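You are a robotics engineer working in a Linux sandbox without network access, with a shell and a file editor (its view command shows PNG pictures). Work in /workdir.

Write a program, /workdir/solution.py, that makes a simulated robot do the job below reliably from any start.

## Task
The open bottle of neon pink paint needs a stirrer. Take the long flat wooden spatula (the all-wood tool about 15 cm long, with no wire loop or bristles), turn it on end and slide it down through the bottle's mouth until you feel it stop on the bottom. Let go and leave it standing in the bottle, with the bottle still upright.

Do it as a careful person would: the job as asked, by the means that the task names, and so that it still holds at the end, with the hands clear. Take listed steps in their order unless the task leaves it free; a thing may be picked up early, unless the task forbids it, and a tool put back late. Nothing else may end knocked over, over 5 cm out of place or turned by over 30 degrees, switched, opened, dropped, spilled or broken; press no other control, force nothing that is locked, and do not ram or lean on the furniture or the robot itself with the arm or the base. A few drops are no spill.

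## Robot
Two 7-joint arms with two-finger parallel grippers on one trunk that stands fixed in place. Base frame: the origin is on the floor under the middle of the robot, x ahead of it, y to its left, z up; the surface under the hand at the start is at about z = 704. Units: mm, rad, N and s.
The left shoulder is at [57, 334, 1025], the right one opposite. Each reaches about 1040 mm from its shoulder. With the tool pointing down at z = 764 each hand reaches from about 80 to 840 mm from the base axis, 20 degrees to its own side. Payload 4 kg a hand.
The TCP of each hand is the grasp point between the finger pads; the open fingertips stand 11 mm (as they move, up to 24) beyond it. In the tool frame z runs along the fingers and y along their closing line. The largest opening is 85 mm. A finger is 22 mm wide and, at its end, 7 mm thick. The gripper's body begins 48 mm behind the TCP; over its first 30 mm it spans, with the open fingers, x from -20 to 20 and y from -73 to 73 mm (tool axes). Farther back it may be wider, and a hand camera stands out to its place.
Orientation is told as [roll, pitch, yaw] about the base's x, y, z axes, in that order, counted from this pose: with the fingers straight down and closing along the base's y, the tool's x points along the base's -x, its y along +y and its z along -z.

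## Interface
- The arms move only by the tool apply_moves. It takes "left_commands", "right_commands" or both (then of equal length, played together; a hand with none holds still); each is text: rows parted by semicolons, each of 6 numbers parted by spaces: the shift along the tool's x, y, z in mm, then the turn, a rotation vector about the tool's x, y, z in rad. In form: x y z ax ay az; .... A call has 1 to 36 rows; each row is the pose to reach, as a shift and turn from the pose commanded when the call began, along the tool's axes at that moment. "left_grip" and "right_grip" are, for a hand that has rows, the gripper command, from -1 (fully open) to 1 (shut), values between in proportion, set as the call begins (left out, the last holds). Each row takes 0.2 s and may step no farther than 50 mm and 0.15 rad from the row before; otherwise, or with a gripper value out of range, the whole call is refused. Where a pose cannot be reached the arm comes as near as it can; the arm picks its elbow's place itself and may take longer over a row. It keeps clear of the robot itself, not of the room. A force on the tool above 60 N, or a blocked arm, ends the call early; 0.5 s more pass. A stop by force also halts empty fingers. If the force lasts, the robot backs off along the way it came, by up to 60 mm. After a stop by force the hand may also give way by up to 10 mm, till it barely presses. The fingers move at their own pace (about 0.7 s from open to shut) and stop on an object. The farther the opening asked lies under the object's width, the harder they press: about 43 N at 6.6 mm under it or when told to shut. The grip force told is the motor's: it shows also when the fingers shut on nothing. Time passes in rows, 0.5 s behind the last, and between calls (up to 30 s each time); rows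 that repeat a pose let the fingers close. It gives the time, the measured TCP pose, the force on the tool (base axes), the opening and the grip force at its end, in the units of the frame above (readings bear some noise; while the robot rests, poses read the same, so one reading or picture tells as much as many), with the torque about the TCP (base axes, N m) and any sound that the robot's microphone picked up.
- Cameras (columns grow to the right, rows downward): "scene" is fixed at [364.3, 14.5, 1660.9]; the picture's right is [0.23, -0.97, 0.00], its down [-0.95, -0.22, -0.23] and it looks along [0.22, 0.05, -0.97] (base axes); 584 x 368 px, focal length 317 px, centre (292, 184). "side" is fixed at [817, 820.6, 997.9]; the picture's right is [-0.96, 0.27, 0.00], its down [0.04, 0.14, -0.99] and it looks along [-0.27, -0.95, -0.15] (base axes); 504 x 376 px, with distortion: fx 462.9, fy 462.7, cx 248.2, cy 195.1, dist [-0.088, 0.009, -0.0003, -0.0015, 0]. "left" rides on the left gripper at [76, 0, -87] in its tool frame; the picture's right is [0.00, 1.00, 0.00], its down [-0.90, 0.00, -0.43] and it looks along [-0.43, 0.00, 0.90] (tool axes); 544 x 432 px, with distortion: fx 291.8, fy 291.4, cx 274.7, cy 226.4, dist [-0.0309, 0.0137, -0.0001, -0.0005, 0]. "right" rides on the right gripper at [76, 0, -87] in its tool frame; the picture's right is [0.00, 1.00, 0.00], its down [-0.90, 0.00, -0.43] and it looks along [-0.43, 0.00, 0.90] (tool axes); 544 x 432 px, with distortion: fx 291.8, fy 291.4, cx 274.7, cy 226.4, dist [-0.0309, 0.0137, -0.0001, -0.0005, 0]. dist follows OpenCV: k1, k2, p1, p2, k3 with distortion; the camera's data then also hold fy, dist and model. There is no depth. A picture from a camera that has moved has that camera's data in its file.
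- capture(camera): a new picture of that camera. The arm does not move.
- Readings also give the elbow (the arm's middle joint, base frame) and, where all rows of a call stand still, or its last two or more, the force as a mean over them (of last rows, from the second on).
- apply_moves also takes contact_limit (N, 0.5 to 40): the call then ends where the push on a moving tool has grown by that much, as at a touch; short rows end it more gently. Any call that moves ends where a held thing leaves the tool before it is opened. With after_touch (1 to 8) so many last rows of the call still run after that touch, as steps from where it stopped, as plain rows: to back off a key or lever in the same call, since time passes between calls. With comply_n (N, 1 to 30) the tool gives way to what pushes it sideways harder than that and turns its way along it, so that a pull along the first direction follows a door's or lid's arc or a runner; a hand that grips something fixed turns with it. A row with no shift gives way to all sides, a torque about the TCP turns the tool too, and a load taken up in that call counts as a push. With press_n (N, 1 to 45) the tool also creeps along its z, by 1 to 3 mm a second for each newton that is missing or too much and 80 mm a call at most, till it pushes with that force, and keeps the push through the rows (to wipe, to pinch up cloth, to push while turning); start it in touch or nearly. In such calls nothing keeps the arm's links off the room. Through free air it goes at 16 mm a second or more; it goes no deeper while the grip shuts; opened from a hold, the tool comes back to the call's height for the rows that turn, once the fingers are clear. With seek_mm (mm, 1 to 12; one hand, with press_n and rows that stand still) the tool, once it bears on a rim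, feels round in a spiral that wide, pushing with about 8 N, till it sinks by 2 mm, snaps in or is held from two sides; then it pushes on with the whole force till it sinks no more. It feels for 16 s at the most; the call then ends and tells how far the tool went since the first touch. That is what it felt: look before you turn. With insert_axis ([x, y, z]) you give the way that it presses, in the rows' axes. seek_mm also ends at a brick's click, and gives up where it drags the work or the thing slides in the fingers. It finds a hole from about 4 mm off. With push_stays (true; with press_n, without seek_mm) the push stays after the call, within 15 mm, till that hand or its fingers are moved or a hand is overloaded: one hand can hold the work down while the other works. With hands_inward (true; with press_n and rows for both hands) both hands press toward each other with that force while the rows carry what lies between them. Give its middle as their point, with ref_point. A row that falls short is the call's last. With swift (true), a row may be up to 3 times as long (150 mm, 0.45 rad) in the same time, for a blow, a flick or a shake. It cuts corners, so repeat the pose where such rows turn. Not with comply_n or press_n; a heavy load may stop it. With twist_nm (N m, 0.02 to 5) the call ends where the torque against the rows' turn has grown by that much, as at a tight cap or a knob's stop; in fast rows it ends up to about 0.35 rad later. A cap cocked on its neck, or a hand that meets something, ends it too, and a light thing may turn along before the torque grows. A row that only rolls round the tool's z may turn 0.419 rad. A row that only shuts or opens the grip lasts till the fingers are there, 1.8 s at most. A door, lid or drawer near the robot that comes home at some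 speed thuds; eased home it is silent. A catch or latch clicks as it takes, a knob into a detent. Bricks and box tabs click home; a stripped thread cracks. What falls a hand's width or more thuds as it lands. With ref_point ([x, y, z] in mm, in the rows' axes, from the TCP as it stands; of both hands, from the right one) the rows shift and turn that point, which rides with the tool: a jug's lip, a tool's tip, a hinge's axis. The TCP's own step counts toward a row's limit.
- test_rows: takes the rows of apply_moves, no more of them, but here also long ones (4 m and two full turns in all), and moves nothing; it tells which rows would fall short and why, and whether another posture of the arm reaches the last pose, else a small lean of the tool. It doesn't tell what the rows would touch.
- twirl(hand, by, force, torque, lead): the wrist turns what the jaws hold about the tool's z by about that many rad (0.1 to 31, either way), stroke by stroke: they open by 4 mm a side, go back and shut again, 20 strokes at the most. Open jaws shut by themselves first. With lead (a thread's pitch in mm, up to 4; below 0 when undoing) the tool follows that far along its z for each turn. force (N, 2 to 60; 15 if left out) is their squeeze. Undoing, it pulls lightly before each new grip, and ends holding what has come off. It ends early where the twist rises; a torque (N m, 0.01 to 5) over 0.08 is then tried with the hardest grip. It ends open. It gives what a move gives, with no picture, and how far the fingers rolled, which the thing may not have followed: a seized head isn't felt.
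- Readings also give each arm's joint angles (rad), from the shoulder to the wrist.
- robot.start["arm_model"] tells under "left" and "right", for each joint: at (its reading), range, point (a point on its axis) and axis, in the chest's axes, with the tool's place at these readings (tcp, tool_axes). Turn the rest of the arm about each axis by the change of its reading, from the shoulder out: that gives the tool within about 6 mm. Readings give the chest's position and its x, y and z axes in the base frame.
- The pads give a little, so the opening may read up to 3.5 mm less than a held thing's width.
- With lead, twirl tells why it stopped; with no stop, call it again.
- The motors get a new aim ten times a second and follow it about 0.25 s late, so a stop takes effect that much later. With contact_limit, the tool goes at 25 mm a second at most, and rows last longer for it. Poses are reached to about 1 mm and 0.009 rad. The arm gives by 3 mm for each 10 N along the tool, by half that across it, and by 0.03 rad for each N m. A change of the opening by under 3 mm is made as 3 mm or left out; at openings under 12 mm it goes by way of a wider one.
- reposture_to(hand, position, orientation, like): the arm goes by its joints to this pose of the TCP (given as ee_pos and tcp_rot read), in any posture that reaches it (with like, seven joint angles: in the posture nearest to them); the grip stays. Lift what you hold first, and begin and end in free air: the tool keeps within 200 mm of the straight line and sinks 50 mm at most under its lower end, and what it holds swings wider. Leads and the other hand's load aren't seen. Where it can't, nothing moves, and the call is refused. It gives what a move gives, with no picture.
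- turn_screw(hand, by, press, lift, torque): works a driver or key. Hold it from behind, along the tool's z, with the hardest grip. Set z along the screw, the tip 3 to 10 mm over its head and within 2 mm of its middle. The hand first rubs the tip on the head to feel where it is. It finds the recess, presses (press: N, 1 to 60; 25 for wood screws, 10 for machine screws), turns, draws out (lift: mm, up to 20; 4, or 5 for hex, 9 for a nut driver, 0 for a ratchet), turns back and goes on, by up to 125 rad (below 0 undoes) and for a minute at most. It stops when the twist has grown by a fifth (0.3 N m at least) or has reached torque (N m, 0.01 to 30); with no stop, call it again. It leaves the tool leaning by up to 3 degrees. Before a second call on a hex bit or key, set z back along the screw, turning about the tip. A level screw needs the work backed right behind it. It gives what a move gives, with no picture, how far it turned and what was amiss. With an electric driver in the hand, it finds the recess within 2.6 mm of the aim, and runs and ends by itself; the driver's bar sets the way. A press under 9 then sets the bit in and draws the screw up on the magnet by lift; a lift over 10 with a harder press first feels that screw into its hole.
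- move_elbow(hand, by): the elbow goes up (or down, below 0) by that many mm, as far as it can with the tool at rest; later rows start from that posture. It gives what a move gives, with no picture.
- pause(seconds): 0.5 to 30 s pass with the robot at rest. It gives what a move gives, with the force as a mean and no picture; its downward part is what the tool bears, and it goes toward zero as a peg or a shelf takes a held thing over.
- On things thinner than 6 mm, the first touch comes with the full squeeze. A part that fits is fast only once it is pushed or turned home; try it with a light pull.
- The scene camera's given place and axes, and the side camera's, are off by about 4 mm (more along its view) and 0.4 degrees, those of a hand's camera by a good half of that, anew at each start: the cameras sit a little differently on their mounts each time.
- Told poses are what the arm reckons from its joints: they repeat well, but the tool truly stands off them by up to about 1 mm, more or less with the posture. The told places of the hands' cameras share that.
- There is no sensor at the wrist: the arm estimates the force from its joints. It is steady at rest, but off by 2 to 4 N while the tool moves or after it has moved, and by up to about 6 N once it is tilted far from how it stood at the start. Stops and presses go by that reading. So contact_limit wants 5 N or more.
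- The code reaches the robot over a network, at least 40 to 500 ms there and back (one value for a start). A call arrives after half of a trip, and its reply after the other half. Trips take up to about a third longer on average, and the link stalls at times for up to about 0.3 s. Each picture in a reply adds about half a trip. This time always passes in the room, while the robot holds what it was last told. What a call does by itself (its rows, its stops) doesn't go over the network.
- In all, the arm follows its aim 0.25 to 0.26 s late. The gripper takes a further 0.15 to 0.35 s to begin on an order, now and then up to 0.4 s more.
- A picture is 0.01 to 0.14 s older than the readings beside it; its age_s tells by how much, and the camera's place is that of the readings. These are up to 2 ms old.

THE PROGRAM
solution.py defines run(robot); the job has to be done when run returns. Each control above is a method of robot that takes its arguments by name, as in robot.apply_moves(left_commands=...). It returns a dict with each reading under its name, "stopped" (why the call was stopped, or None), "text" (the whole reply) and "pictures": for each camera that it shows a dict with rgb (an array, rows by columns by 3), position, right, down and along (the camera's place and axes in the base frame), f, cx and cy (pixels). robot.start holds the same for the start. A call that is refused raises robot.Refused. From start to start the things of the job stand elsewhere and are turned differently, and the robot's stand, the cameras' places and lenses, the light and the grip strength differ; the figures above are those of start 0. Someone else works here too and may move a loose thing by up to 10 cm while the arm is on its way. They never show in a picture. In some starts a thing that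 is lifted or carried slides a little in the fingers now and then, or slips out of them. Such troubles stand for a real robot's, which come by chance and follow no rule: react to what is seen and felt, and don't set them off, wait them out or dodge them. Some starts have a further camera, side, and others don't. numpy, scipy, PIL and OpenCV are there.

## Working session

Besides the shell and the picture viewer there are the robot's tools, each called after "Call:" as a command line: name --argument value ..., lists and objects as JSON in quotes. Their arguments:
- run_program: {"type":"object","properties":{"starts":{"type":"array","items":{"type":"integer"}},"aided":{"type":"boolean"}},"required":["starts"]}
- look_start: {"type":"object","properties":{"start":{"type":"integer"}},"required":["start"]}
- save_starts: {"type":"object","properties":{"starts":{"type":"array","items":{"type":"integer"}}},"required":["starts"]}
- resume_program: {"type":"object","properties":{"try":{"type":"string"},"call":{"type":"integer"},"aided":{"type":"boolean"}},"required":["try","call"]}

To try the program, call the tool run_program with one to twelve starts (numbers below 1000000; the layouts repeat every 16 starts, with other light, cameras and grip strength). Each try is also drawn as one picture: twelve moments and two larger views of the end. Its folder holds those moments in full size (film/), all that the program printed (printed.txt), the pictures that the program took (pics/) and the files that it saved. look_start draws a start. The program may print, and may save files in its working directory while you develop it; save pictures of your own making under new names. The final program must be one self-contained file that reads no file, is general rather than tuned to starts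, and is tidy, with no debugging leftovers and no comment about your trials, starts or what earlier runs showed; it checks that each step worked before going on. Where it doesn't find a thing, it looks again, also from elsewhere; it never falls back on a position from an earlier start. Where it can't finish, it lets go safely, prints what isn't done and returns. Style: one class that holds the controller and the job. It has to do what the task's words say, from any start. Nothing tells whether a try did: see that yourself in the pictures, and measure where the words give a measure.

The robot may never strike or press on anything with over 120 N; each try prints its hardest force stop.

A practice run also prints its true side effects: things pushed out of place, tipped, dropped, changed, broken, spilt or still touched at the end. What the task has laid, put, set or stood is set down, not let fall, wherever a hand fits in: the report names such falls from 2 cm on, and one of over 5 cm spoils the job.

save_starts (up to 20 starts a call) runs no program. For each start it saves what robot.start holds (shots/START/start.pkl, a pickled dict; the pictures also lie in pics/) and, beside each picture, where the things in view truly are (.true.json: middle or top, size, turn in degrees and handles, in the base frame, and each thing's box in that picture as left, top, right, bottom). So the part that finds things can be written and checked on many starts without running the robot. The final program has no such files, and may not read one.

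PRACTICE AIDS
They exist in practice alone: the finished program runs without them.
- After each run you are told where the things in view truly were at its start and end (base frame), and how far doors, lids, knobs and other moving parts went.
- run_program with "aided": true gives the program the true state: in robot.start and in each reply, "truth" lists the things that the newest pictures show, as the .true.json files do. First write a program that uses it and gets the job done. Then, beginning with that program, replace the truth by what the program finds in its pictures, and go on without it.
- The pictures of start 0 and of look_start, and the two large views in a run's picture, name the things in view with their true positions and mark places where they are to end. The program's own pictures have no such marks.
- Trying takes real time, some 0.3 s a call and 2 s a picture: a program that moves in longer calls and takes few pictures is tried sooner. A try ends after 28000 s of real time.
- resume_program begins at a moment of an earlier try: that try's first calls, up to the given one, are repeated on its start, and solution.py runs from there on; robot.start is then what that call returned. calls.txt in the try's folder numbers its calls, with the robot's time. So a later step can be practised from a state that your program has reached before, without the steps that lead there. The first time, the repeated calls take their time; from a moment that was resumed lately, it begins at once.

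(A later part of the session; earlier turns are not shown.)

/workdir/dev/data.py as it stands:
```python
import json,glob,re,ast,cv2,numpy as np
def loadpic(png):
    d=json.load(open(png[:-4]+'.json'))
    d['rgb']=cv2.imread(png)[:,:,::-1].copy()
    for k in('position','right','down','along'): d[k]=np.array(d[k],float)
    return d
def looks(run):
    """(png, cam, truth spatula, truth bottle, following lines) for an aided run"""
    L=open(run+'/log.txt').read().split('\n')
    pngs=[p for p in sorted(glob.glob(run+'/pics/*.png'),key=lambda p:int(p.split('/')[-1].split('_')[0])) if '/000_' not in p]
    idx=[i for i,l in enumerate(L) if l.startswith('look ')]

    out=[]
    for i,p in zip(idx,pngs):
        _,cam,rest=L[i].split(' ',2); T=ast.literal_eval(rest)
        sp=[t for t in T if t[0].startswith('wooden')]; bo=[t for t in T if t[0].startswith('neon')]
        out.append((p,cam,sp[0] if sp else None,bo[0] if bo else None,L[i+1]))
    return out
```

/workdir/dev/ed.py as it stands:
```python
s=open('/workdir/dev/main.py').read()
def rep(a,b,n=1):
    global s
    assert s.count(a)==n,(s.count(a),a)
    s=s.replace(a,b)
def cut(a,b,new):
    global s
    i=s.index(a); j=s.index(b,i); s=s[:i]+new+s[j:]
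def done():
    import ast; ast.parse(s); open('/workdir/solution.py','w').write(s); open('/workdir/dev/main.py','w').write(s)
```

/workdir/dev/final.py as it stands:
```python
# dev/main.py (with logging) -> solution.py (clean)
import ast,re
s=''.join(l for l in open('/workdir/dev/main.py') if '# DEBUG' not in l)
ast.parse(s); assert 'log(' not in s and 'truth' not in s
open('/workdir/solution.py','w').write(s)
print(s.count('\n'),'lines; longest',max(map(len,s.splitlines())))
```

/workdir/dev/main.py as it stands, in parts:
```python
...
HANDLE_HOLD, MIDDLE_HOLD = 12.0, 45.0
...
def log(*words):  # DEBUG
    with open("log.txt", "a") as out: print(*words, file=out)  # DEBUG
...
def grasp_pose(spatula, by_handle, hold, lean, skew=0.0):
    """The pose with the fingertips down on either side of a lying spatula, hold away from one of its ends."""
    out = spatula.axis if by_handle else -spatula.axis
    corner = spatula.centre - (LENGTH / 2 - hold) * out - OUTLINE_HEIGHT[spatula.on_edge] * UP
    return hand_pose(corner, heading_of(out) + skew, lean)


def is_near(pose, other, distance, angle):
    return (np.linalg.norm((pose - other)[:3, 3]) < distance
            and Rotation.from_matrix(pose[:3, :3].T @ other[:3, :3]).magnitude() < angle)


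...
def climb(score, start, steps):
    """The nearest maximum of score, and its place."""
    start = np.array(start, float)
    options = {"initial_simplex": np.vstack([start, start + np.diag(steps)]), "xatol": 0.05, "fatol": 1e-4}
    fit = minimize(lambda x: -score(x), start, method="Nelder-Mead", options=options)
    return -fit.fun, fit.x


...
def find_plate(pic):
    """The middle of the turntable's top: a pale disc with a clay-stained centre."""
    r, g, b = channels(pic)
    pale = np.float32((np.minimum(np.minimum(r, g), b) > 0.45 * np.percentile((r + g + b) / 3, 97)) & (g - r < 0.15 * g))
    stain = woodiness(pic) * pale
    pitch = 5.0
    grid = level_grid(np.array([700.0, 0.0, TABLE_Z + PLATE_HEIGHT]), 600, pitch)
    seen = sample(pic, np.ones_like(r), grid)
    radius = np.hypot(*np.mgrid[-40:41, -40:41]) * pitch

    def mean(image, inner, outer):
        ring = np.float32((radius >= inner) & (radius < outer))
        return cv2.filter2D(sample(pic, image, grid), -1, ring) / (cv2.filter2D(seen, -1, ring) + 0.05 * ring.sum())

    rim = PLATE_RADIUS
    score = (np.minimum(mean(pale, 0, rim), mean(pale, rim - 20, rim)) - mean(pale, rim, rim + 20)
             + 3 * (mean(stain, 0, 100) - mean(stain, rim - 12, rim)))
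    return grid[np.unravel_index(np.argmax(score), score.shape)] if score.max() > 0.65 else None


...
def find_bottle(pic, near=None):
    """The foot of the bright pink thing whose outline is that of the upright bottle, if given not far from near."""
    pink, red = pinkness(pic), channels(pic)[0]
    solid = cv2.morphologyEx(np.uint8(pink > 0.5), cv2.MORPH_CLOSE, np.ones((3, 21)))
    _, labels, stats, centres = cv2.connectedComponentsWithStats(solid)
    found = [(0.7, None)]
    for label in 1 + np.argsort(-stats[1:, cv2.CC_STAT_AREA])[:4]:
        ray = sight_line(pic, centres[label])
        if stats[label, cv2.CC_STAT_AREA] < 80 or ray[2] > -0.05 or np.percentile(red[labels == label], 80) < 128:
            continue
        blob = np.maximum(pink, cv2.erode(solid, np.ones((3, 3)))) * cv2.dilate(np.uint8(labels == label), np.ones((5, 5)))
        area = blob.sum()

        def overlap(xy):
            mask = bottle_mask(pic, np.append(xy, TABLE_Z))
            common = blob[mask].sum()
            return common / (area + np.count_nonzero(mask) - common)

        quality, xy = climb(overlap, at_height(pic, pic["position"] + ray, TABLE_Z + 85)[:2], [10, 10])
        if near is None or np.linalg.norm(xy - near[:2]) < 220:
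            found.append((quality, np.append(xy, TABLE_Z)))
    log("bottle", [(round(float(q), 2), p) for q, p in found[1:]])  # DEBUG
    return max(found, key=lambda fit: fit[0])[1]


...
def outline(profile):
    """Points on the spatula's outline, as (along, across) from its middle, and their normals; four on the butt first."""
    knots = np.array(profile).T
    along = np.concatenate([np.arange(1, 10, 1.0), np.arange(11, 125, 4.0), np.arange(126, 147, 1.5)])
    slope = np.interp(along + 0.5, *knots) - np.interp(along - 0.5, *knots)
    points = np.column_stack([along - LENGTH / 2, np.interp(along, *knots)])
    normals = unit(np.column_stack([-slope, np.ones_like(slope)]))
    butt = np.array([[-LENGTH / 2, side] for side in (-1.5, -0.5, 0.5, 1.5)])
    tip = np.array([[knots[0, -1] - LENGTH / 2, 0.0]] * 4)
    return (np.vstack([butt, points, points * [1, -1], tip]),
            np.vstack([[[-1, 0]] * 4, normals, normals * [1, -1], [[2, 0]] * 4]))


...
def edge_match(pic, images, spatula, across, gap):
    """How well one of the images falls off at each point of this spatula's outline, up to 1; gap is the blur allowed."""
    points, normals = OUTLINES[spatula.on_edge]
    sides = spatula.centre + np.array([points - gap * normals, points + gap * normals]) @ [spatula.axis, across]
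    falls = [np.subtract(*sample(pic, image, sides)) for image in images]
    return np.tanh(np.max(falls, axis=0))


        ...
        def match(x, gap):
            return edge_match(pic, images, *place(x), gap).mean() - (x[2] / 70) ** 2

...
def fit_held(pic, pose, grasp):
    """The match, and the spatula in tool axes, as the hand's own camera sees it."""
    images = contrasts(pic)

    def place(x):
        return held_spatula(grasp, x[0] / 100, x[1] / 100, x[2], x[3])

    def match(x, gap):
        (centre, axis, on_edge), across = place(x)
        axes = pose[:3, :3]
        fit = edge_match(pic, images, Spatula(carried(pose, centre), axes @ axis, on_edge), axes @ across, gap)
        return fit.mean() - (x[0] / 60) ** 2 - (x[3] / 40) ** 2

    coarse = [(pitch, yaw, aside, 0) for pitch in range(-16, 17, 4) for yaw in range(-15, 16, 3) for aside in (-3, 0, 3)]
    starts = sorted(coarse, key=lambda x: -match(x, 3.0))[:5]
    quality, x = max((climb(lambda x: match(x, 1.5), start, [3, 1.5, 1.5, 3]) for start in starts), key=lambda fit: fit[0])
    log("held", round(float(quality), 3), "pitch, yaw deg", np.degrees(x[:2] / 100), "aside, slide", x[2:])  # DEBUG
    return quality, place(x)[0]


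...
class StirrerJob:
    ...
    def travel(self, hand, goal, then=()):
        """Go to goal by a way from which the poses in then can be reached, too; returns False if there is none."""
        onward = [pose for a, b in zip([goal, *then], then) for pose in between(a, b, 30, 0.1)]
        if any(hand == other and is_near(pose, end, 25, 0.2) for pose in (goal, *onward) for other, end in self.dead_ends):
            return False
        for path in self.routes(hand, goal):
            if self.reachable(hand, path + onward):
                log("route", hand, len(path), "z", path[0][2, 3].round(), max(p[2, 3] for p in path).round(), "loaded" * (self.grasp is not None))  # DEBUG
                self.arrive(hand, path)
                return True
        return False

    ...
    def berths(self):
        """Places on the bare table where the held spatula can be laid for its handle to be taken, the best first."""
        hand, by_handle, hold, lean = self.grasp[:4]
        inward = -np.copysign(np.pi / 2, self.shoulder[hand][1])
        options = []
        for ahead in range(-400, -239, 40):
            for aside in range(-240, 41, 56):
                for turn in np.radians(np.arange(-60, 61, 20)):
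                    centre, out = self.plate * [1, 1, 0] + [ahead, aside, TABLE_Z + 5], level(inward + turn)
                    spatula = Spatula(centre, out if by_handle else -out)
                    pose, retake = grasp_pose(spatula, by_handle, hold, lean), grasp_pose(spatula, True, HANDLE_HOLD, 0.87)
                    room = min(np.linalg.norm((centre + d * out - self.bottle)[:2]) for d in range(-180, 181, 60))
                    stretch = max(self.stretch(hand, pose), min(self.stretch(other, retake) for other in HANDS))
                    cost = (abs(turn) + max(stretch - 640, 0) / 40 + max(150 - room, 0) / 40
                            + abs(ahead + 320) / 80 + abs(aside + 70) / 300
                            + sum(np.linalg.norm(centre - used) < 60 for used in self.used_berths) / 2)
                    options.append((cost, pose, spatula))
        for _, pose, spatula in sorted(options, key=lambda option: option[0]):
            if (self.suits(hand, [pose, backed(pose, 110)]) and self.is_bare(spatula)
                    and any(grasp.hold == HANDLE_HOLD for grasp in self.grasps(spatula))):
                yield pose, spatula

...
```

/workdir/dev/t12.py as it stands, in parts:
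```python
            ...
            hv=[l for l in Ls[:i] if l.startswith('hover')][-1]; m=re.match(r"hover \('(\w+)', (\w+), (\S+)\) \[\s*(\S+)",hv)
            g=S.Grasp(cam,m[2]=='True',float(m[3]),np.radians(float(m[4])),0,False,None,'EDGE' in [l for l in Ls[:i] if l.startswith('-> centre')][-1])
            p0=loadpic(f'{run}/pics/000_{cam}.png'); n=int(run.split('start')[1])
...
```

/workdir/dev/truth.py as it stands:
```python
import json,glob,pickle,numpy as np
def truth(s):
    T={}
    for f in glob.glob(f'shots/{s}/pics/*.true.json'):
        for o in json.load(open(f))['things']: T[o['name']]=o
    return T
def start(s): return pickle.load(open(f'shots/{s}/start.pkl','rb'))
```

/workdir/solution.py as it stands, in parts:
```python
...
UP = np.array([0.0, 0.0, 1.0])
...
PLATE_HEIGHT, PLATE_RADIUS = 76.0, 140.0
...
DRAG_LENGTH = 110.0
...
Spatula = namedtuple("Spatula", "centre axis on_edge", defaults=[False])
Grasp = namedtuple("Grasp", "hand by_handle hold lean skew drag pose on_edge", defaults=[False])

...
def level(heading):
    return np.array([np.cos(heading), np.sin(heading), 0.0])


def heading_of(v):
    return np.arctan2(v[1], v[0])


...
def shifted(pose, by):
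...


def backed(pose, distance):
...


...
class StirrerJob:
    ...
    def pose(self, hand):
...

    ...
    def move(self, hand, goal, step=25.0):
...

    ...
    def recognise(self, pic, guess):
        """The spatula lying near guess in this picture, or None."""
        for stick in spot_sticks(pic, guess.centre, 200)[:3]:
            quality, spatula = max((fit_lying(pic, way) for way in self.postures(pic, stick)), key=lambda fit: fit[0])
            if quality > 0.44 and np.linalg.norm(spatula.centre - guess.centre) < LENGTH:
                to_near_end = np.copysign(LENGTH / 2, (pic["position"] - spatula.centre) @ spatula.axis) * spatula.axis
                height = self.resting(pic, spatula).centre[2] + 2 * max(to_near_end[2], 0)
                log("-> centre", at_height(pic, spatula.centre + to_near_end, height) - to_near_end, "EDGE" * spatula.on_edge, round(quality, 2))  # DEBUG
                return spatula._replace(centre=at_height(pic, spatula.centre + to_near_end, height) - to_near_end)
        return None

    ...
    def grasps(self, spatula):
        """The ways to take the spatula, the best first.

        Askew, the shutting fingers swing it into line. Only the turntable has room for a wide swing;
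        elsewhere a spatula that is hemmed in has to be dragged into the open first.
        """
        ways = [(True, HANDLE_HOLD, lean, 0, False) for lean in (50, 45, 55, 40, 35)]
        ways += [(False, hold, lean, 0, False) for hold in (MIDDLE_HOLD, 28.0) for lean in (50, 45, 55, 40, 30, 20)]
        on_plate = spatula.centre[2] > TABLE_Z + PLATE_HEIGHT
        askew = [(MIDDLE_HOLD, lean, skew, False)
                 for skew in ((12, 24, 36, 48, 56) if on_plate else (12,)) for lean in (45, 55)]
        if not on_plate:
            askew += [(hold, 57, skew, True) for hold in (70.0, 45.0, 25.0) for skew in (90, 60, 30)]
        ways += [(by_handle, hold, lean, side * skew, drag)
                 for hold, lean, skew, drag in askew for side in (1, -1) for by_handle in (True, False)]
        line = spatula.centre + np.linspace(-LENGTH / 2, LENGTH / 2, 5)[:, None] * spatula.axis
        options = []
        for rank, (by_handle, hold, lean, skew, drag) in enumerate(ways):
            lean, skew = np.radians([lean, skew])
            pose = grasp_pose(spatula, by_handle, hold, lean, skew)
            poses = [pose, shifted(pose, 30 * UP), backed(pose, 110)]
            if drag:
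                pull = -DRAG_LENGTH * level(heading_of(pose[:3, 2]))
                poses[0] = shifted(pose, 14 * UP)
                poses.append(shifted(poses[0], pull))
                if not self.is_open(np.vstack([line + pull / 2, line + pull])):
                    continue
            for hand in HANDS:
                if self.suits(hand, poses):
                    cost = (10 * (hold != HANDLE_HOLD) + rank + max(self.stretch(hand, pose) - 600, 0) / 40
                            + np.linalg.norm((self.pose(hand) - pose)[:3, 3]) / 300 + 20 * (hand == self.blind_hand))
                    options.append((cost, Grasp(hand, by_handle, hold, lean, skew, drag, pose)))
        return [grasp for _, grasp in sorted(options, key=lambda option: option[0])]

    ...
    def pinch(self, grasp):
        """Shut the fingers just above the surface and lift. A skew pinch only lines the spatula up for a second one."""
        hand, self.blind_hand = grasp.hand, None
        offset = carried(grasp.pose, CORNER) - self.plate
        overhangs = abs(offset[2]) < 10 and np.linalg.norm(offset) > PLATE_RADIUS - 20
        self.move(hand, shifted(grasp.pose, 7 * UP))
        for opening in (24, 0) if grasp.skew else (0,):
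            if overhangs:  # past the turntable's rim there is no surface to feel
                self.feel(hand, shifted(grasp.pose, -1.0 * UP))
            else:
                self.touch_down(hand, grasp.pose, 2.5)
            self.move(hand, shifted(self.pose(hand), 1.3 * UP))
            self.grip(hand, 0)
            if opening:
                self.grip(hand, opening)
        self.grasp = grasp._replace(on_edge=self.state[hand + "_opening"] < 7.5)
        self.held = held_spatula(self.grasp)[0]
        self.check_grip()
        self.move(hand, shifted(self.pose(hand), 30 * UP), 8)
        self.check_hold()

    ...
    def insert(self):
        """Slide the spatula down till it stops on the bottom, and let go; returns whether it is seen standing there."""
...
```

```bash
cd /workdir && for r in runs/030_start43 runs/030_start60; do echo == $r; python - $r <<'E'
import sys,re
L=open(sys.argv[1]+'/log.txt').read().split('\n')
out=[];t0=None;prev=0
for l in L:
    m=re.match(r'\s+t (\S+) (\w)\w+ corner \[(.*?)\] F .*? open (\S+) (\S+) q \[.*?\](.*)',l)
    if m:
        t,h,c,o,f,rest=m.groups(); z=float(c.split()[2]); o=float(o); t=float(t)
        if 4<o<16 and float(f)>8 and t0 is None: t0=t; out.append(f'\nGRIP {h} t{t} o{o} f{f} z{z}:')
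        elif t0 is not None:
            out.append(f'+{t-t0:.1f}s z{z:.0f} o{o}'+(' LOST '+re.search(r'row \d+',rest)[0] if 'left the tool' in rest else ' touch' if 'changed' in rest else ''))
            if o>20 or o<2: t0=None
    elif l.startswith('   true hold'): out.append('(hold%.1f)'%float(l.split()[2]))
    elif l.startswith('hover'): hv=l
    elif l.startswith('look') and t0 is not None:
        m=re.search(r"wooden mo', \[(.*?)\], (\S+), (\S+)\)",l)
        if m: out.append('tilt'+m[3])
print(' '.join(out))
E
done
```

```text
== runs/030_start43

GRIP l t33.7 o13.3 f20.8 z780.3: +1.4s z810 o0.0 LOST row 4 
GRIP l t59.3 o13.3 f20.5 z780.3: +1.4s z810 o13.3 tilt0 (hold43.9) +7.0s z764 o13.3 tilt1 +8.6s z716 o13.3 +12.4s z705 o13.3 touch +14.6s z705 o36.4 
GRIP r t108.0 o12.1 f20.8 z704.8: +1.4s z735 o12.1 tilt0 (hold11.7) +2.9s z795 o12.1 +4.5s z764 o12.1 tilt0 +5.9s z718 o0.0 LOST row 4 
GRIP r t141.0 o12.1 f21.0 z704.8: +1.3s z735 o12.1 tilt1 (hold11.5) +2.9s z795 o12.1 +4.8s z764 o12.1 tilt1 +6.6s z715 o12.1 +10.6s z704 o12.1 touch +12.8s z704 o36.0 
GRIP r t170.5 o12.1 f20.8 z704.7: +1.4s z735 o12.1 tilt0 (hold12.5) +2.9s z795 o12.1 +4.1s z764 o12.1 tilt0 +5.9s z716 o12.1 +9.5s z704 o12.1 touch +11.5s z704 o36.0 
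GRIP r t198.4 o12.1 f20.4 z704.6: +1.4s z735 o12.1 tilt0 (hold11.5) +2.9s z795 o0.0 LOST row 3 
GRIP r t229.7 o12.1 f21.1 z704.8: +1.4s z735 o12.1 tilt0 (hold12.2) +2.8s z795 o0.0 LOST row 3 
GRIP r t260.5 o12.1 f20.3 z704.7: +1.4s z735 o12.1 tilt0 (hold12.4) +2.9s z795 o12.1 +4.7s z763 o12.1 tilt0 +6.4s z716 o12.1 +10.5s z705 o12.1 touch +12.5s z704 o36.0 
GRIP r t289.6 o12.1 f20.6 z704.6: +1.4s z734 o12.1 tilt1 (hold11.9) +2.9s z795 o12.1 +4.1s z764 o12.1 tilt1 +5.7s z716 o0.0 LOST row 4 
GRIP r t325.4 o12.1 f20.9 z704.7: +1.4s z735 o0.0 LOST row 4 
GRIP r t353.6 o12.1 f20.7 z705.0: +1.4s z735 o12.1 tilt1 (hold10.8) +3.0s z795 o0.0 LOST row 3 
GRIP r t382.2 o12.1 f21.0 z704.6: +1.5s z735 o0.0 LOST row 4 
GRIP l t409.6 o12.1 f20.6 z704.7: +1.4s z734 o12.1 tilt1 (hold9.3) +2.9s z794 o12.1 +10.7s z764 o12.1 tilt1 +12.7s z716 o12.1 +16.4s z705 o12.1 touch +18.4s z705 o36.0
== runs/030_start60

GRIP l t33.9 o13.2 f23.7 z780.6: +1.4s z810 o13.2 tilt0 (hold43.6) +3.2s z831 o0.0 LOST row 4 
GRIP l t62.0 o13.2 f24.1 z780.2: +1.4s z810 o13.2 tilt0 (hold43.2) +5.2s z764 o13.2 tilt9 +6.8s z716 o13.2 +10.5s z705 o13.2 touch +12.8s z705 o36.5 
GRIP r t101.0 o12.0 f24.2 z704.5: +1.3s z735 o12.0 tilt2 (hold14.6) +2.8s z795 o12.0 +4.2s z764 o0.0 LOST row 2 
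GRIP r t131.7 o12.0 f23.7 z704.2: +1.4s z735 o12.0 tilt0 (hold14.6) +2.9s z794 o12.0 +5.4s z764 o12.0 tilt0 +7.2s z715 o12.0 +10.9s z704 o12.0 touch +13.0s z704 o36.0 
GRIP r t161.4 o12.0 f23.7 z704.6: +1.4s z735 o12.0 tilt0 (hold14.5) +2.8s z794 o0.0 LOST row 3 
GRIP l t190.3 o13.2 f23.9 z704.7: +1.4s z734 o13.2 tilt0 (hold43.6) +3.9s z765 o0.0 LOST row 8 
GRIP r t220.4 o12.0 f23.4 z704.6: +1.4s z734 o12.0 tilt0 (hold15.4) +3.1s z795 o0.0 LOST row 3 
GRIP l t248.4 o13.2 f24.3 z704.5: +1.4s z735 o13.2 tilt0 (hold42.6) +4.3s z764 o13.2 tilt3 +5.9s z715 o13.2 +9.6s z705 o13.2 touch +11.8s z705 o36.5 
GRIP l t285.0 o12.0 f23.8 z704.5: +1.4s z735 o12.0 tilt0 (hold12.1) +2.9s z795 o12.0 +10.9s z939 o12.0 +12.9s z763 o12.0 tilt0 +14.5s z716 o12.0 +18.4s z705 o12.0 touch +20.6s z705 o36.0 
GRIP l t321.9 o12.0 f23.8 z704.6: +1.4s z734 o12.0 tilt1 (hold10.4) +2.9s z795 o0.0 LOST row 3 
GRIP l t364.4 o12.0 f23.6 z704.6: +1.5s z735 o12.0 tilt0 (hold12.2) +3.0s z795 o12.0 +5.5s z764 o12.0 tilt0 +7.1s z716 o12.0 +10.7s z704 o12.0 touch +12.7s z705 o36.0 
GRIP l t393.4 o12.0 f23.7 z704.5: +1.4s z735 o12.0 tilt0 (hold11.0) +3.0s z795 o12.0 +4.1s z763 o12.0 tilt1 +5.8s z716 o12.0 +9.7s z704 o12.0 touch +11.8s z704 o36.0 
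GRIP l t421.2 o12.0 f23.7 z704.5: +1.4s z735 o12.0 tilt0 (hold11.5) +2.9s z795 o12.0 +4.0s z764 o12.0 tilt0 +5.6s z715 o12.0 +9.3s z704 o12.0 touch +11.3s z704 o36.0
```

```bash
cd /workdir && python - <<'E'
import sys; sys.path.insert(0,'/workdir/dev')
from ed import *
rep('"hand by_handle hold lean skew drag pose on_edge"','"hand by_handle hold lean skew drag pose lift on_edge"')
rep('''        elsewhere a spatula that is hemmed in has to be dragged into the open first.
''','''        elsewhere a spatula that is hemmed in has to be dragged into the open first. One that reaches
        under the turntable is drawn out as it is lifted.
''')
rep('''* spatula.axis
        options = []
        for rank,''','''* spatula.axis
        covered = 0 if on_plate else max(PLATE_RADIUS + 15 - np.linalg.norm((line - self.plate)[:, :2], axis=1).min(), 0)
        options = []
        for rank,''')
rep('''            poses = [pose, shifted(pose, 30 * UP), backed(pose, 110)]
            if drag:
                pull = -DRAG_LENGTH * level(heading_of(pose[:3, 2]))
''','''            ahead = level(heading_of(pose[:3, 2]))
            lift, pull = 30 * UP - covered * ahead, -DRAG_LENGTH * ahead
            poses = [pose, shifted(pose, lift), backed(pose, 110)]
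            if drag:
''')
rep("Grasp(hand, by_handle, hold, lean, skew, drag, pose)))","Grasp(hand, by_handle, hold, lean, skew, drag, pose, lift)))")
rep('''        self.move(hand, shifted(self.pose(hand), 30 * UP), 8)
''','''        self.move(hand, shifted(self.pose(hand), grasp.lift), 8)
''')
done()
E
sed -i 's/,0,False,None,/,0,False,None,None,/' dev/t12.py; python -m pyflakes solution.py
```

```text
python3.13: No module named pyflakes
```

Call:
resume_program --try "022_start60" --call 23 --aided true

```text
start 60: the program ran to its end; ended at 153 s after 54 calls; force stops 0; side effects: none; picture: runs/031_start60/film.png
truly, at the start (base frame, mm): wooden modelling spatula middle [810.0, 113.0, 783.0], turned -31.0 degrees; pink paint top [356.0, -15.0, 708.0], turned 104.0 degrees; neon pink paint cap middle [450.0, -230.0, 715.0], turned -90.0 degrees; blue paint tube middle [690.0, -306.0, 813.0], turned -98.0 degrees; dry clay scrap middle [760.0, 374.0, 773.0], turned -155.0 degrees; dry clay scrap middle [760.0, 391.0, 777.0], turned 135.0 degrees; dry clay scrap middle [775.0, 355.0, 772.0], turned -115.0 degrees; dry clay scrap middle [762.0, 386.0, 762.0], turned 163.0 degrees; dry clay scrap middle [768.0, 365.0, 762.0], turned -148.0 degrees; dry clay scrap middle [766.0, 399.0, 769.0], turned 132.0 degrees; white tissue ball middle [695.0, -242.0, 770.0], turned -90.0 degrees; dry clay scrap middle [789.0, 352.0, 778.0], turned -14.0 degrees; neon yellow paint cap middle [722.0, -367.0, 854.0], turned -90.0 degrees; dry clay scrap middle [782.0, 402.0, 777.0], turned 108.0 degrees; dry clay scrap middle [786.0, 383.0, 774.0], turned -61.0 degrees; flat wooden stick middle [801.0, 379.0, 788.0], turned 22.0 degrees
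truly, at the end (base frame, mm): wooden modelling spatula middle [359.0, -22.0, 782.0], turned -11.0 degrees; pink paint top [356.0, -15.0, 708.0], turned 104.0 degrees; crimson paint cap middle [690.0, -443.0, 894.0], turned -90.0 degrees; neon pink paint cap middle [450.0, -230.0, 715.0], turned -90.0 degrees; crimson paint bottle middle [690.0, -443.0, 821.0], turned -90.0 degrees; neon yellow paint cap middle [722.0, -367.0, 854.0], turned -90.0 degrees; fixative spray button middle [762.0, -444.0, 902.0], slid to -0.0 (shut 0.0, open 3.0); blue paint tube middle [690.0, -306.0, 813.0], turned -98.0 degrees; brown jar lid middle [634.0, -643.0, 772.0], turned -90.0 degrees; neon yellow paint bottle middle [722.0, -367.0, 800.0], turned -90.0 degrees; blue tube's cap middle [690.0, -306.0, 752.0], turned -98.0 degrees; fixative spray middle [762.0, -444.0, 814.0], turned -98.0 degrees; brown slip jar middle [634.0, -643.0, 740.0], turned -90.0 degrees
truly, parts that move: fixative spray button slides from 0 (shut) to 3 (open) mm: -0 at the start, -0 to -0 on the way, -0 at the end; turntable plate turns from 0 (shut) to 360 (open) degrees: 0.4 at the start, 0.4 to 0.4 on the way, 0.4 at the end
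The spatula stands in the bottle.
```

```bash
cd /workdir; python dev/show.py runs/031_start60
```

```text
== runs/031_start60
S:S660,91,716/-17/170 | route right 25 z 1024.0 1024.0 | hover ('right', False, 45.0) [50. 0.] | R:S660,91,716/-17/170 | -> centre [660.9 89.5 720.8] 0.92 | R:S660,91,716/-17/170 | -> centre [662.2 89. 720.8] 0.9 | t63.1 STOP z703.7 touch | R:S619,101,746/-17/170 | hold46.2 | held 0.738 [0.1 0.1] [0.7 1.6] | lay ([505., 78., 709.]), ([-0., -1., -0.]), on_edge=False) | route right 25 z 788.0 878.0 loaded | S:S506,72,773/91/174 | t79.6 STOP z704.4 touch | route right 22 z 827.0 1024.0 | UNWIND right [0.325, 0.113, 0.726, 1.84, 3.058, -1.222, -2.71] | route left 23 z 1025.0 1025.0 | hover ('left', True, 12.0) [50. 0.] | L:S504,72,707/93/180 | -> centre [504.8 71.1 709. ] 0.87 | L:S504,72,707/93/180 | -> centre [504.4 72.5 709. ] 0.93 | t117.5 STOP z703.8 touch | L:S503,71,737/93/180 | hold10.8 | held 0.866 [-2.8 0. ] [0.5 0.8] | route left 29 z 789.0 1033.0 loaded | L:S381,20,927/46/86 | hold7.8 | held 0.8 [-1. -0.9] [-0.7 3.9] | L:S354,-20,915/36/88 | hold7.9 | held 0.794 [-0.8 -0.6] [-0.3 2.9] | L:S352,-19,838/20/88 | hold7.9 | inside 0.015 | mouth 0.227 | t142.0 STOP z851.1 touch | t143.6 STOP z851. touch | tip [351.7 -15.5 710.1] | L:S351,-19,783/23/88 | hold6.9 | L:S359,-22,782/-11/86 | mouth 0.226 | route left 16 z 942.0 1024.0
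```

```bash
cd /workdir && cp dev/main.py dev/sol_v6.py && python dev/final.py && python -m py_compile solution.py && grep -n -i -E "debug|log\(|truth|open\(|start [0-9]|trial|practice" solution.py; python - <<'E'
import ast,re
src=open('/workdir/solution.py').read(); t=ast.parse(src)
names=[n.name for n in ast.walk(t) if isinstance(n,(ast.FunctionDef,ast.ClassDef))]
names+=[x.id for n in t.body if isinstance(n,ast.Assign) for tt in n.targets for x in ast.walk(tt) if isinstance(x,ast.Name)]
names+=[a.asname or a.name for n in t.body if isinstance(n,(ast.Import,ast.ImportFrom)) for a in n.names]
print('unused:',[n for n in names if len(re.findall(r'\b'+n+r'\b',src))<2])
print('long lines:',[(i+1,len(l)) for i,l in enumerate(src.split('\n')) if len(l)>120])
E
```

```text
924 lines; longest 123
616:    def is_open(self, points):
650:                if not self.is_open(np.vstack([line + pull / 2, line + pull])):
unused: ['__init__']
long lines: [(201, 121), (237, 123), (276, 121), (297, 121), (349, 121), (351, 123), (489, 123), (639, 121), (763, 123)]
```

```bash
cd /workdir && python - <<'E'
import sys; sys.path.insert(0,'/workdir/dev')
from ed import *
rep('''    pale = np.float32((np.minimum(np.minimum(r, g), b) > 0.45 * np.percentile((r + g + b) / 3, 97)) & (g - r < 0.15 * g))
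''','''    white = np.percentile((r + g + b) / 3, 97)
    pale = np.float32((np.minimum(np.minimum(r, g), b) > 0.45 * white) & (g - r < 0.15 * g))
''')
rep('''        blob = np.maximum(pink, cv2.erode(solid, np.ones((3, 3)))) * cv2.dilate(np.uint8(labels == label), np.ones((5, 5)))
''','''        region = cv2.dilate(np.uint8(labels == label), np.ones((5, 5)))
        blob = np.maximum(pink, cv2.erode(solid, np.ones((3, 3)))) * region
''')
rep('''"""Points on the spatula's outline, as (along, across) from its middle, and their normals; four on the butt first."""''',
    '''"""Points on the spatula's outline, as (along, across) from its middle, and their normals; the butt's first."""''')
rep('''"""How well one of the images falls off at each point of this spatula's outline, up to 1; gap is the blur allowed."""''',
    '''"""How well one of the images falls off at each point of the outline, up to 1; gap is the blur allowed."""''')
rep('''    coarse = [(pitch, yaw, aside, 0) for pitch in range(-16, 17, 4) for yaw in range(-15, 16, 3) for aside in (-3, 0, 3)]
''','''    coarse = product(range(-16, 17, 4), range(-15, 16, 3), (-3, 0, 3), [0])
''')
rep('''    quality, x = max((climb(lambda x: match(x, 1.5), start, [3, 1.5, 1.5, 3]) for start in starts), key=lambda fit: fit[0])
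''','''    fits = [climb(lambda x: match(x, 1.5), start, [3, 1.5, 1.5, 3]) for start in starts]
    quality, x = max(fits, key=lambda fit: fit[0])
''')
rep('''        if any(hand == other and is_near(pose, end, 25, 0.2) for pose in (goal, *onward) for other, end in self.dead_ends):
''','''        dead_ends = [end for other, end in self.dead_ends if other == hand]
        if any(is_near(pose, end, 25, 0.2) for pose in (goal, *onward) for end in dead_ends):
''')
rep('''        covered = 0 if on_plate else max(PLATE_RADIUS + 15 - np.linalg.norm((line - self.plate)[:, :2], axis=1).min(), 0)
''','''        nearest = np.linalg.norm((line - self.plate)[:, :2], axis=1).min()
        covered = 0 if on_plate else max(PLATE_RADIUS + 15 - nearest, 0)
''')
rep('''                    pose, retake = grasp_pose(spatula, by_handle, hold, lean), grasp_pose(spatula, True, HANDLE_HOLD, 0.87)
''','''                    pose = grasp_pose(spatula, by_handle, hold, lean)
                    retake = grasp_pose(spatula, True, HANDLE_HOLD, np.radians(50))
''')
done()
E
python dev/t12.py h 'runs/018_start4*' | tail -3; cp dev/main.py dev/sol_v6.py; python dev/final.py && python -m py_compile solution.py && md5sum solution.py
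```

```text
018_start40 022_left 45 q0.66 [-4.  2.] [-2.9  0.2] along-3.7 e[0.1 4.5 4.8]
15 handle [ 0.8  0.3  0.1 12. ] [0.1 1.5 1.1 0. ] min q 0.6173908450021061
930 lines; longest 120
9bceb8bd5489306a5b15ec9a46760e48  solution.py
```

Call:
run_program --starts '[110,111,112,113,114,115]' --aided false

```text
start 110: the program ran to its end; ended at 97 s after 41 calls; force stops 0; side effects: none; picture: runs/032_start110/film.png
truly, at the start (base frame, mm): wooden modelling spatula middle [805.0, 29.0, 783.0], turned 130.0 degrees; pink paint top [492.0, 64.0, 708.0], turned -148.0 degrees; lime pencil middle [765.0, -210.0, 803.0], turned 0.0 degrees; white tissue ball middle [695.0, -292.0, 770.0], turned -90.0 degrees; black pastel box middle [748.0, -263.0, 770.0], turned -78.0 degrees; blue paint tube middle [690.0, -356.0, 813.0], turned -98.0 degrees; neon pink paint bottle middle [492.0, 64.0, 766.0], turned -148.0 degrees; neon pink paint cap middle [450.0, -280.0, 715.0], turned -90.0 degrees; glue cap middle [798.0, -268.0, 825.0], turned -90.0 degrees; round yellow sponge middle [790.0, -128.0, 728.0]; dark purple paint cap middle [785.0, -330.0, 845.0], turned -90.0 degrees; small glue bottle middle [798.0, -268.0, 782.0], turned -90.0 degrees; blue tube's cap middle [690.0, -356.0, 752.0], turned -98.0 degrees; dark purple paint bottle middle [785.0, -330.0, 794.0], turned -90.0 degrees; neon yellow paint cap middle [722.0, -417.0, 854.0], turned -90.0 degrees; wire loop tool middle [831.0, -77.0, 724.0], turned 173.0 degrees
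truly, at the end (base frame, mm): wooden modelling spatula middle [491.0, 57.0, 782.0], turned -103.0 degrees; pink paint top [492.0, 64.0, 708.0], turned -148.0 degrees; neon pink paint cap middle [450.0, -280.0, 715.0], turned -90.0 degrees; neon yellow paint cap middle [722.0, -417.0, 854.0], turned -90.0 degrees; blue paint tube middle [690.0, -356.0, 813.0], turned -98.0 degrees; white tissue ball middle [695.0, -292.0, 770.0], turned -90.0 degrees
truly, parts that move: turntable plate turns from 0 (shut) to 360 (open) degrees: -0 at the start, -0.5 to 0.2 on the way, -0.5 at the end
The spatula stands in the bottle.

start 111: the program ran to its end; ended at 64 s after 34 calls; force stops 0; side effects: none; picture: runs/032_start111/film.png
truly, at the start (base frame, mm): wooden modelling spatula middle [806.0, 211.0, 783.0], turned -170.0 degrees; pink paint top [435.0, 100.0, 708.0], turned 63.0 degrees; dry clay scrap middle [760.0, 423.0, 773.0], turned -155.0 degrees; neon pink paint cap middle [450.0, -180.0, 715.0], turned -90.0 degrees; neon pink paint bottle middle [435.0, 100.0, 766.0], turned 63.0 degrees; dry clay scrap middle [760.0, 441.0, 777.0], turned 135.0 degrees; dry clay scrap middle [775.0, 405.0, 772.0], turned -115.0 degrees; dry clay scrap middle [768.0, 415.0, 762.0], turned -148.0 degrees; dry clay scrap middle [763.0, 436.0, 762.0], turned 163.0 degrees; dry clay scrap middle [789.0, 402.0, 778.0], turned -14.0 degrees; dry clay scrap middle [766.0, 449.0, 769.0], turned 132.0 degrees; dry clay scrap middle [786.0, 433.0, 774.0], turned -61.0 degrees; dry clay scrap middle [788.0, 405.0, 762.0], turned -90.0 degrees; flat wooden stick middle [801.0, 429.0, 788.0], turned 22.0 degrees; dry clay scrap middle [783.0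, 451.0, 777.0], turned 108.0 degrees; dry clay scrap middle [802.0, 403.0, 771.0], turned -58.0 degrees
truly, at the end (base frame, mm): wooden modelling spatula middle [429.0, 95.0, 783.0], turned -150.0 degrees; pink paint top [435.0, 100.0, 708.0], turned 63.0 degrees; crimson paint cap middle [690.0, -393.0, 894.0], turned -90.0 degrees; crimson paint bottle middle [690.0, -393.0, 821.0], turned -90.0 degrees; brown jar lid middle [634.0, -593.0, 772.0], turned -90.0 degrees; neon yellow paint cap middle [722.0, -317.0, 854.0], turned -90.0 degrees; neon pink paint cap middle [450.0, -180.0, 715.0], turned -90.0 degrees; fixative spray button middle [762.0, -394.0, 902.0], slid to -0.0 (shut 0.0, open 3.0); brown slip jar middle [634.0, -593.0, 740.0], turned -90.0 degrees; blue paint tube middle [690.0, -256.0, 813.0], turned -98.0 degrees; neon yellow paint bottle middle [722.0, -317.0, 800.0], turned -90.0 degrees; neon pink paint bottle middle [435.0, 100.0, 766.0], turned 63.0 degrees; white eraser middle [445.0, -728.0, 710.0], turned 5.0 degrees; fixative spray middle [762.0, -394.0, 814.0], turned -98.0 degrees; purple pastel block middle [505.0, -730.0, 713.0], turned -10.0 degrees
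truly, parts that move: turntable plate turns from 0 (shut) to 360 (open) degrees: -0 at the start, -0.2 to 0.1 on the way, 0.1 at the end; fixative spray button slides from 0 (shut) to 3 (open) mm: -0 at the start, -0 to -0 on the way, -0 at the end
The spatula stands in the bottle.

start 112: the program ran to its end; ended at 72 s after 35 calls; force stops 0; side effects: none; picture: runs/032_start112/film.png
truly, at the start (base frame, mm): wooden modelling spatula middle [854.0, 115.0, 783.0], turned -129.0 degrees; pink paint top [465.0, 72.0, 708.0], turned -159.0 degrees; neon pink paint cap middle [450.0, -230.0, 715.0], turned -90.0 degrees; blue paint tube middle [690.0, -306.0, 813.0], turned -98.0 degrees; white tissue ball middle [695.0, -242.0, 770.0], turned -90.0 degrees; dry clay scrap middle [760.0, 391.0, 777.0], turned 135.0 degrees; dry clay scrap middle [760.0, 373.0, 773.0], turned -155.0 degrees; dry clay scrap middle [763.0, 386.0, 762.0], turned 163.0 degrees; lime pencil middle [765.0, -160.0, 803.0], turned 0.0 degrees; dry clay scrap middle [766.0, 399.0, 769.0], turned 132.0 degrees; dry clay scrap middle [775.0, 355.0, 772.0], turned -115.0 degrees; dry clay scrap middle [768.0, 365.0, 762.0], turned -148.0 degrees; dry clay scrap middle [783.0, 401.0, 777.0], turned 108.0 degrees; dry clay scrap middle [789.0, 352.0, 778.0], turned -14.0 degrees; neon yellow paint cap middle [722.0, -367.0, 854.0], turned -90.0 degrees; black pastel box middle [748.0, -213.0, 770.0], turned -78.0 degrees
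truly, at the end (base frame, mm): wooden modelling spatula middle [460.0, 66.0, 782.0], turned -103.0 degrees; pink paint top [465.0, 72.0, 708.0], turned -159.0 degrees; crimson paint cap middle [690.0, -443.0, 894.0], turned -90.0 degrees; neon pink paint cap middle [450.0, -230.0, 715.0], turned -90.0 degrees; crimson paint bottle middle [690.0, -443.0, 821.0], turned -90.0 degrees; neon yellow paint cap middle [722.0, -367.0, 854.0], turned -90.0 degrees; fixative spray button middle [762.0, -444.0, 902.0], slid to -0.0 (shut 0.0, open 3.0); blue paint tube middle [690.0, -306.0, 813.0], turned -98.0 degrees; brown jar lid middle [634.0, -643.0, 772.0], turned -90.0 degrees; neon yellow paint bottle middle [722.0, -367.0, 800.0], turned -90.0 degrees; blue tube's cap middle [690.0, -306.0, 752.0], turned -98.0 degrees; fixative spray middle [762.0, -444.0, 814.0], turned -98.0 degrees; brown slip jar middle [634.0, -643.0, 740.0], turned -90.0 degrees
truly, parts that move: fixative spray button slides from 0 (shut) to 3 (open) mm: -0 at the start, -0 to -0 on the way, -0 at the end; turntable plate turns from 0 (shut) to 360 (open) degrees: -0 at the start, -0 to 0.6 on the way, 0.2 at the end; mist bottle button slides from 0 (shut) to 6 (open) mm: -0 at the start, -0 to -0 on the way, -0 at the end
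The spatula stands in the bottle.

start 113: the program ran to its end; ended at 71 s after 36 calls; force stops 0; side effects: none; picture: runs/032_start113/film.png
truly, at the start (base frame, mm): wooden modelling spatula middle [864.0, 161.0, 783.0], turned -157.0 degrees; pink paint top [368.0, -9.0, 708.0], turned -177.0 degrees; neon pink paint cap middle [450.0, -180.0, 715.0], turned -90.0 degrees; white tissue ball middle [695.0, -192.0, 770.0], turned -90.0 degrees; neon pink paint bottle middle [368.0, -9.0, 766.0], turned -177.0 degrees; blue paint tube middle [690.0, -256.0, 813.0], turned -98.0 degrees; lime pencil middle [765.0, -110.0, 803.0], turned 0.0 degrees; black pastel box middle [748.0, -163.0, 770.0], turned -78.0 degrees; glue cap middle [798.0, -168.0, 825.0], turned -90.0 degrees; dark purple paint cap middle [785.0, -230.0, 845.0], turned -90.0 degrees; dry clay scrap middle [760.0, 423.0, 773.0], turned -155.0 degrees; dry clay scrap middle [775.0, 405.0, 772.0], turned -115.0 degrees; dry clay scrap middle [760.0, 441.0, 777.0], turned 135.0 degrees; dry clay scrap middle [768.0, 415.0, 762.0], turned -148.0 degrees; small glue bottle middle [798.0, -168.0, 782.0], turned -90.0 degrees; dry clay scrap middle [789.0, 402.0, 778.0], turned -14.0 degrees
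truly, at the end (base frame, mm): wooden modelling spatula middle [365.0, -2.0, 782.0], turned 79.0 degrees; pink paint top [368.0, -8.0, 708.0], turned -178.0 degrees; crimson paint cap middle [690.0, -393.0, 894.0], turned -90.0 degrees; crimson paint bottle middle [690.0, -393.0, 821.0], turned -90.0 degrees; brown jar lid middle [634.0, -593.0, 772.0], turned -90.0 degrees; neon yellow paint cap middle [722.0, -317.0, 854.0], turned -90.0 degrees; neon pink paint cap middle [450.0, -180.0, 715.0], turned -90.0 degrees; brown slip jar middle [634.0, -593.0, 740.0], turned -90.0 degrees; blue paint tube middle [690.0, -256.0, 813.0], turned -98.0 degrees; neon yellow paint bottle middle [722.0, -317.0, 800.0], turned -90.0 degrees; white eraser middle [445.0, -728.0, 710.0], turned 5.0 degrees; fixative spray middle [762.0, -394.0, 814.0], turned -98.0 degrees; purple pastel block middle [505.0, -730.0, 713.0], turned -10.0 degrees
truly, parts that move: turntable plate turns from 0 (shut) to 360 (open) degrees: -0 at the start, -1 to 0.8 on the way, -1 at the end; mist bottle button slides from 0 (shut) to 6 (open) mm: -0 at the start, -0 to -0 on the way, -0 at the end; fixative spray button slides from 0 (shut) to 3 (open) mm: -0 at the start, -0 to -0 on the way, -0 at the end
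The spatula stands in the bottle.

start 114: the program ran to its end; ended at 73 s after 38 calls; force stops 0; side effects: none; picture: runs/032_start114/film.png
truly, at the start (base frame, mm): wooden modelling spatula middle [757.0, 109.0, 783.0], turned 171.0 degrees; pink paint top [482.0, -114.0, 708.0], turned 99.0 degrees; neon pink paint bottle middle [482.0, -114.0, 766.0], turned 99.0 degrees; white tissue ball middle [645.0, -292.0, 770.0], turned -90.0 degrees; lime pencil middle [715.0, -210.0, 803.0], turned 0.0 degrees; blue paint tube middle [640.0, -356.0, 813.0], turned -98.0 degrees; black pastel box middle [698.0, -263.0, 770.0], turned -78.0 degrees; neon pink paint cap middle [400.0, -280.0, 715.0], turned -90.0 degrees; glue cap middle [748.0, -268.0, 825.0], turned -90.0 degrees; dark purple paint cap middle [735.0, -330.0, 845.0], turned -90.0 degrees; blue tube's cap middle [640.0, -356.0, 752.0], turned -98.0 degrees; neon yellow paint cap middle [672.0, -417.0, 854.0], turned -90.0 degrees; small glue bottle middle [748.0, -268.0, 782.0], turned -90.0 degrees; dark purple paint bottle middle [735.0, -330.0, 794.0], turned -90.0 degrees; round yellow sponge middle [740.0, -128.0, 728.0]; dry clay scrap middle [710.0, 323.0, 773.0], turned -155.0 degrees
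truly, at the end (base frame, mm): wooden modelling spatula middle [477.0, -121.0, 783.0], turned -121.0 degrees; pink paint top [482.0, -114.0, 708.0], turned 99.0 degrees; crimson paint cap middle [640.0, -493.0, 894.0], turned -90.0 degrees; neon yellow paint cap middle [672.0, -417.0, 854.0], turned -90.0 degrees; crimson paint bottle middle [640.0, -493.0, 821.0], turned -90.0 degrees; neon pink paint cap middle [400.0, -280.0, 715.0], turned -90.0 degrees; blue paint tube middle [640.0, -356.0, 813.0], turned -98.0 degrees; fixative spray button middle [712.0, -494.0, 902.0], slid to -0.0 (shut 0.0, open 3.0); neon yellow paint bottle middle [672.0, -417.0, 800.0], turned -90.0 degrees; blue tube's cap middle [640.0, -356.0, 752.0], turned -98.0 degrees; white tissue ball middle [645.0, -292.0, 770.0], turned -90.0 degrees; fixative spray middle [712.0, -494.0, 814.0], turned -98.0 degrees; dark purple paint cap middle [735.0, -330.0, 845.0], turned -90.0 degrees; brown jar lid middle [584.0, -693.0, 772.0], turned -90.0 degrees; dry clay scrap middle [710.0, 341.0, 777.0], turned 135.0 degrees; neon pink paint bottle middle [482.0, -114.0, 766.0], turned 99.0 degrees
truly, parts that move: fixative spray button slides from 0 (shut) to 3 (open) mm: -0 at the start, -0 to -0 on the way, -0 at the end; turntable plate turns from 0 (shut) to 360 (open) degrees: -0 at the start, -0.7 to 0.2 on the way, -0.7 at the end
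The spatula stands in the bottle.

start 115: the program ran to its end; ended at 170 s after 91 calls; force stops 0; side effects: none; picture: runs/032_start115/film.png
truly, at the start (base frame, mm): wooden modelling spatula middle [819.0, 263.0, 783.0], turned 42.0 degrees; pink paint top [478.0, 46.0, 708.0], turned 9.0 degrees; lime pencil middle [715.0, -110.0, 803.0], turned 0.0 degrees; white tissue ball middle [645.0, -192.0, 770.0], turned -90.0 degrees; blue paint tube middle [640.0, -256.0, 813.0], turned -98.0 degrees; neon pink paint bottle middle [478.0, 46.0, 766.0], turned 9.0 degrees; black pastel box middle [698.0, -163.0, 770.0], turned -78.0 degrees; glue cap middle [748.0, -168.0, 825.0], turned -90.0 degrees; dark purple paint cap middle [735.0, -230.0, 845.0], turned -90.0 degrees; neon yellow paint cap middle [672.0, -317.0, 854.0], turned -90.0 degrees; blue tube's cap middle [640.0, -256.0, 752.0], turned -98.0 degrees; neon pink paint cap middle [400.0, -180.0, 715.0], turned -90.0 degrees; small glue bottle middle [748.0, -168.0, 782.0], turned -90.0 degrees; dark purple paint bottle middle [735.0, -230.0, 794.0], turned -90.0 degrees; neon yellow paint bottle middle [672.0, -317.0, 800.0], turned -90.0 degrees; round yellow sponge middle [740.0, -28.0, 728.0]
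truly, at the end (base frame, mm): wooden modelling spatula middle [476.0, 54.0, 782.0], turned 94.0 degrees; pink paint top [478.0, 46.0, 708.0], turned 9.0 degrees; crimson paint cap middle [640.0, -393.0, 894.0], turned -90.0 degrees; crimson paint bottle middle [640.0, -393.0, 821.0], turned -90.0 degrees; neon yellow paint cap middle [672.0, -317.0, 854.0], turned -90.0 degrees; fixative spray button middle [712.0, -394.0, 902.0], slid to -0.0 (shut 0.0, open 3.0); brown jar lid middle [584.0, -593.0, 772.0], turned -90.0 degrees; blue paint tube middle [640.0, -256.0, 813.0], turned -98.0 degrees; brown slip jar middle [584.0, -593.0, 740.0], turned -90.0 degrees; neon yellow paint bottle middle [672.0, -317.0, 800.0], turned -90.0 degrees; fixative spray middle [712.0, -394.0, 814.0], turned -98.0 degrees; neon pink paint cap middle [400.0, -180.0, 715.0], turned -90.0 degrees; dry clay scrap middle [710.0, 441.0, 777.0], turned 135.0 degrees; dry clay scrap middle [710.0, 424.0, 773.0], turned -155.0 degrees; blue tube's cap middle [640.0, -256.0, 752.0], turned -98.0 degrees; dry clay scrap middle [716.0, 449.0, 769.0], turned 132.0 degrees
truly, parts that move: fixative spray button slides from 0 (shut) to 3 (open) mm: -0 at the start, -0 to -0 on the way, -0 at the end; turntable plate turns from 0 (shut) to 360 (open) degrees: -0 at the start, -0.5 to -0 on the way, -0.5 at the end
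The spatula is no longer where it was.
The spatula stands in the bottle.
```

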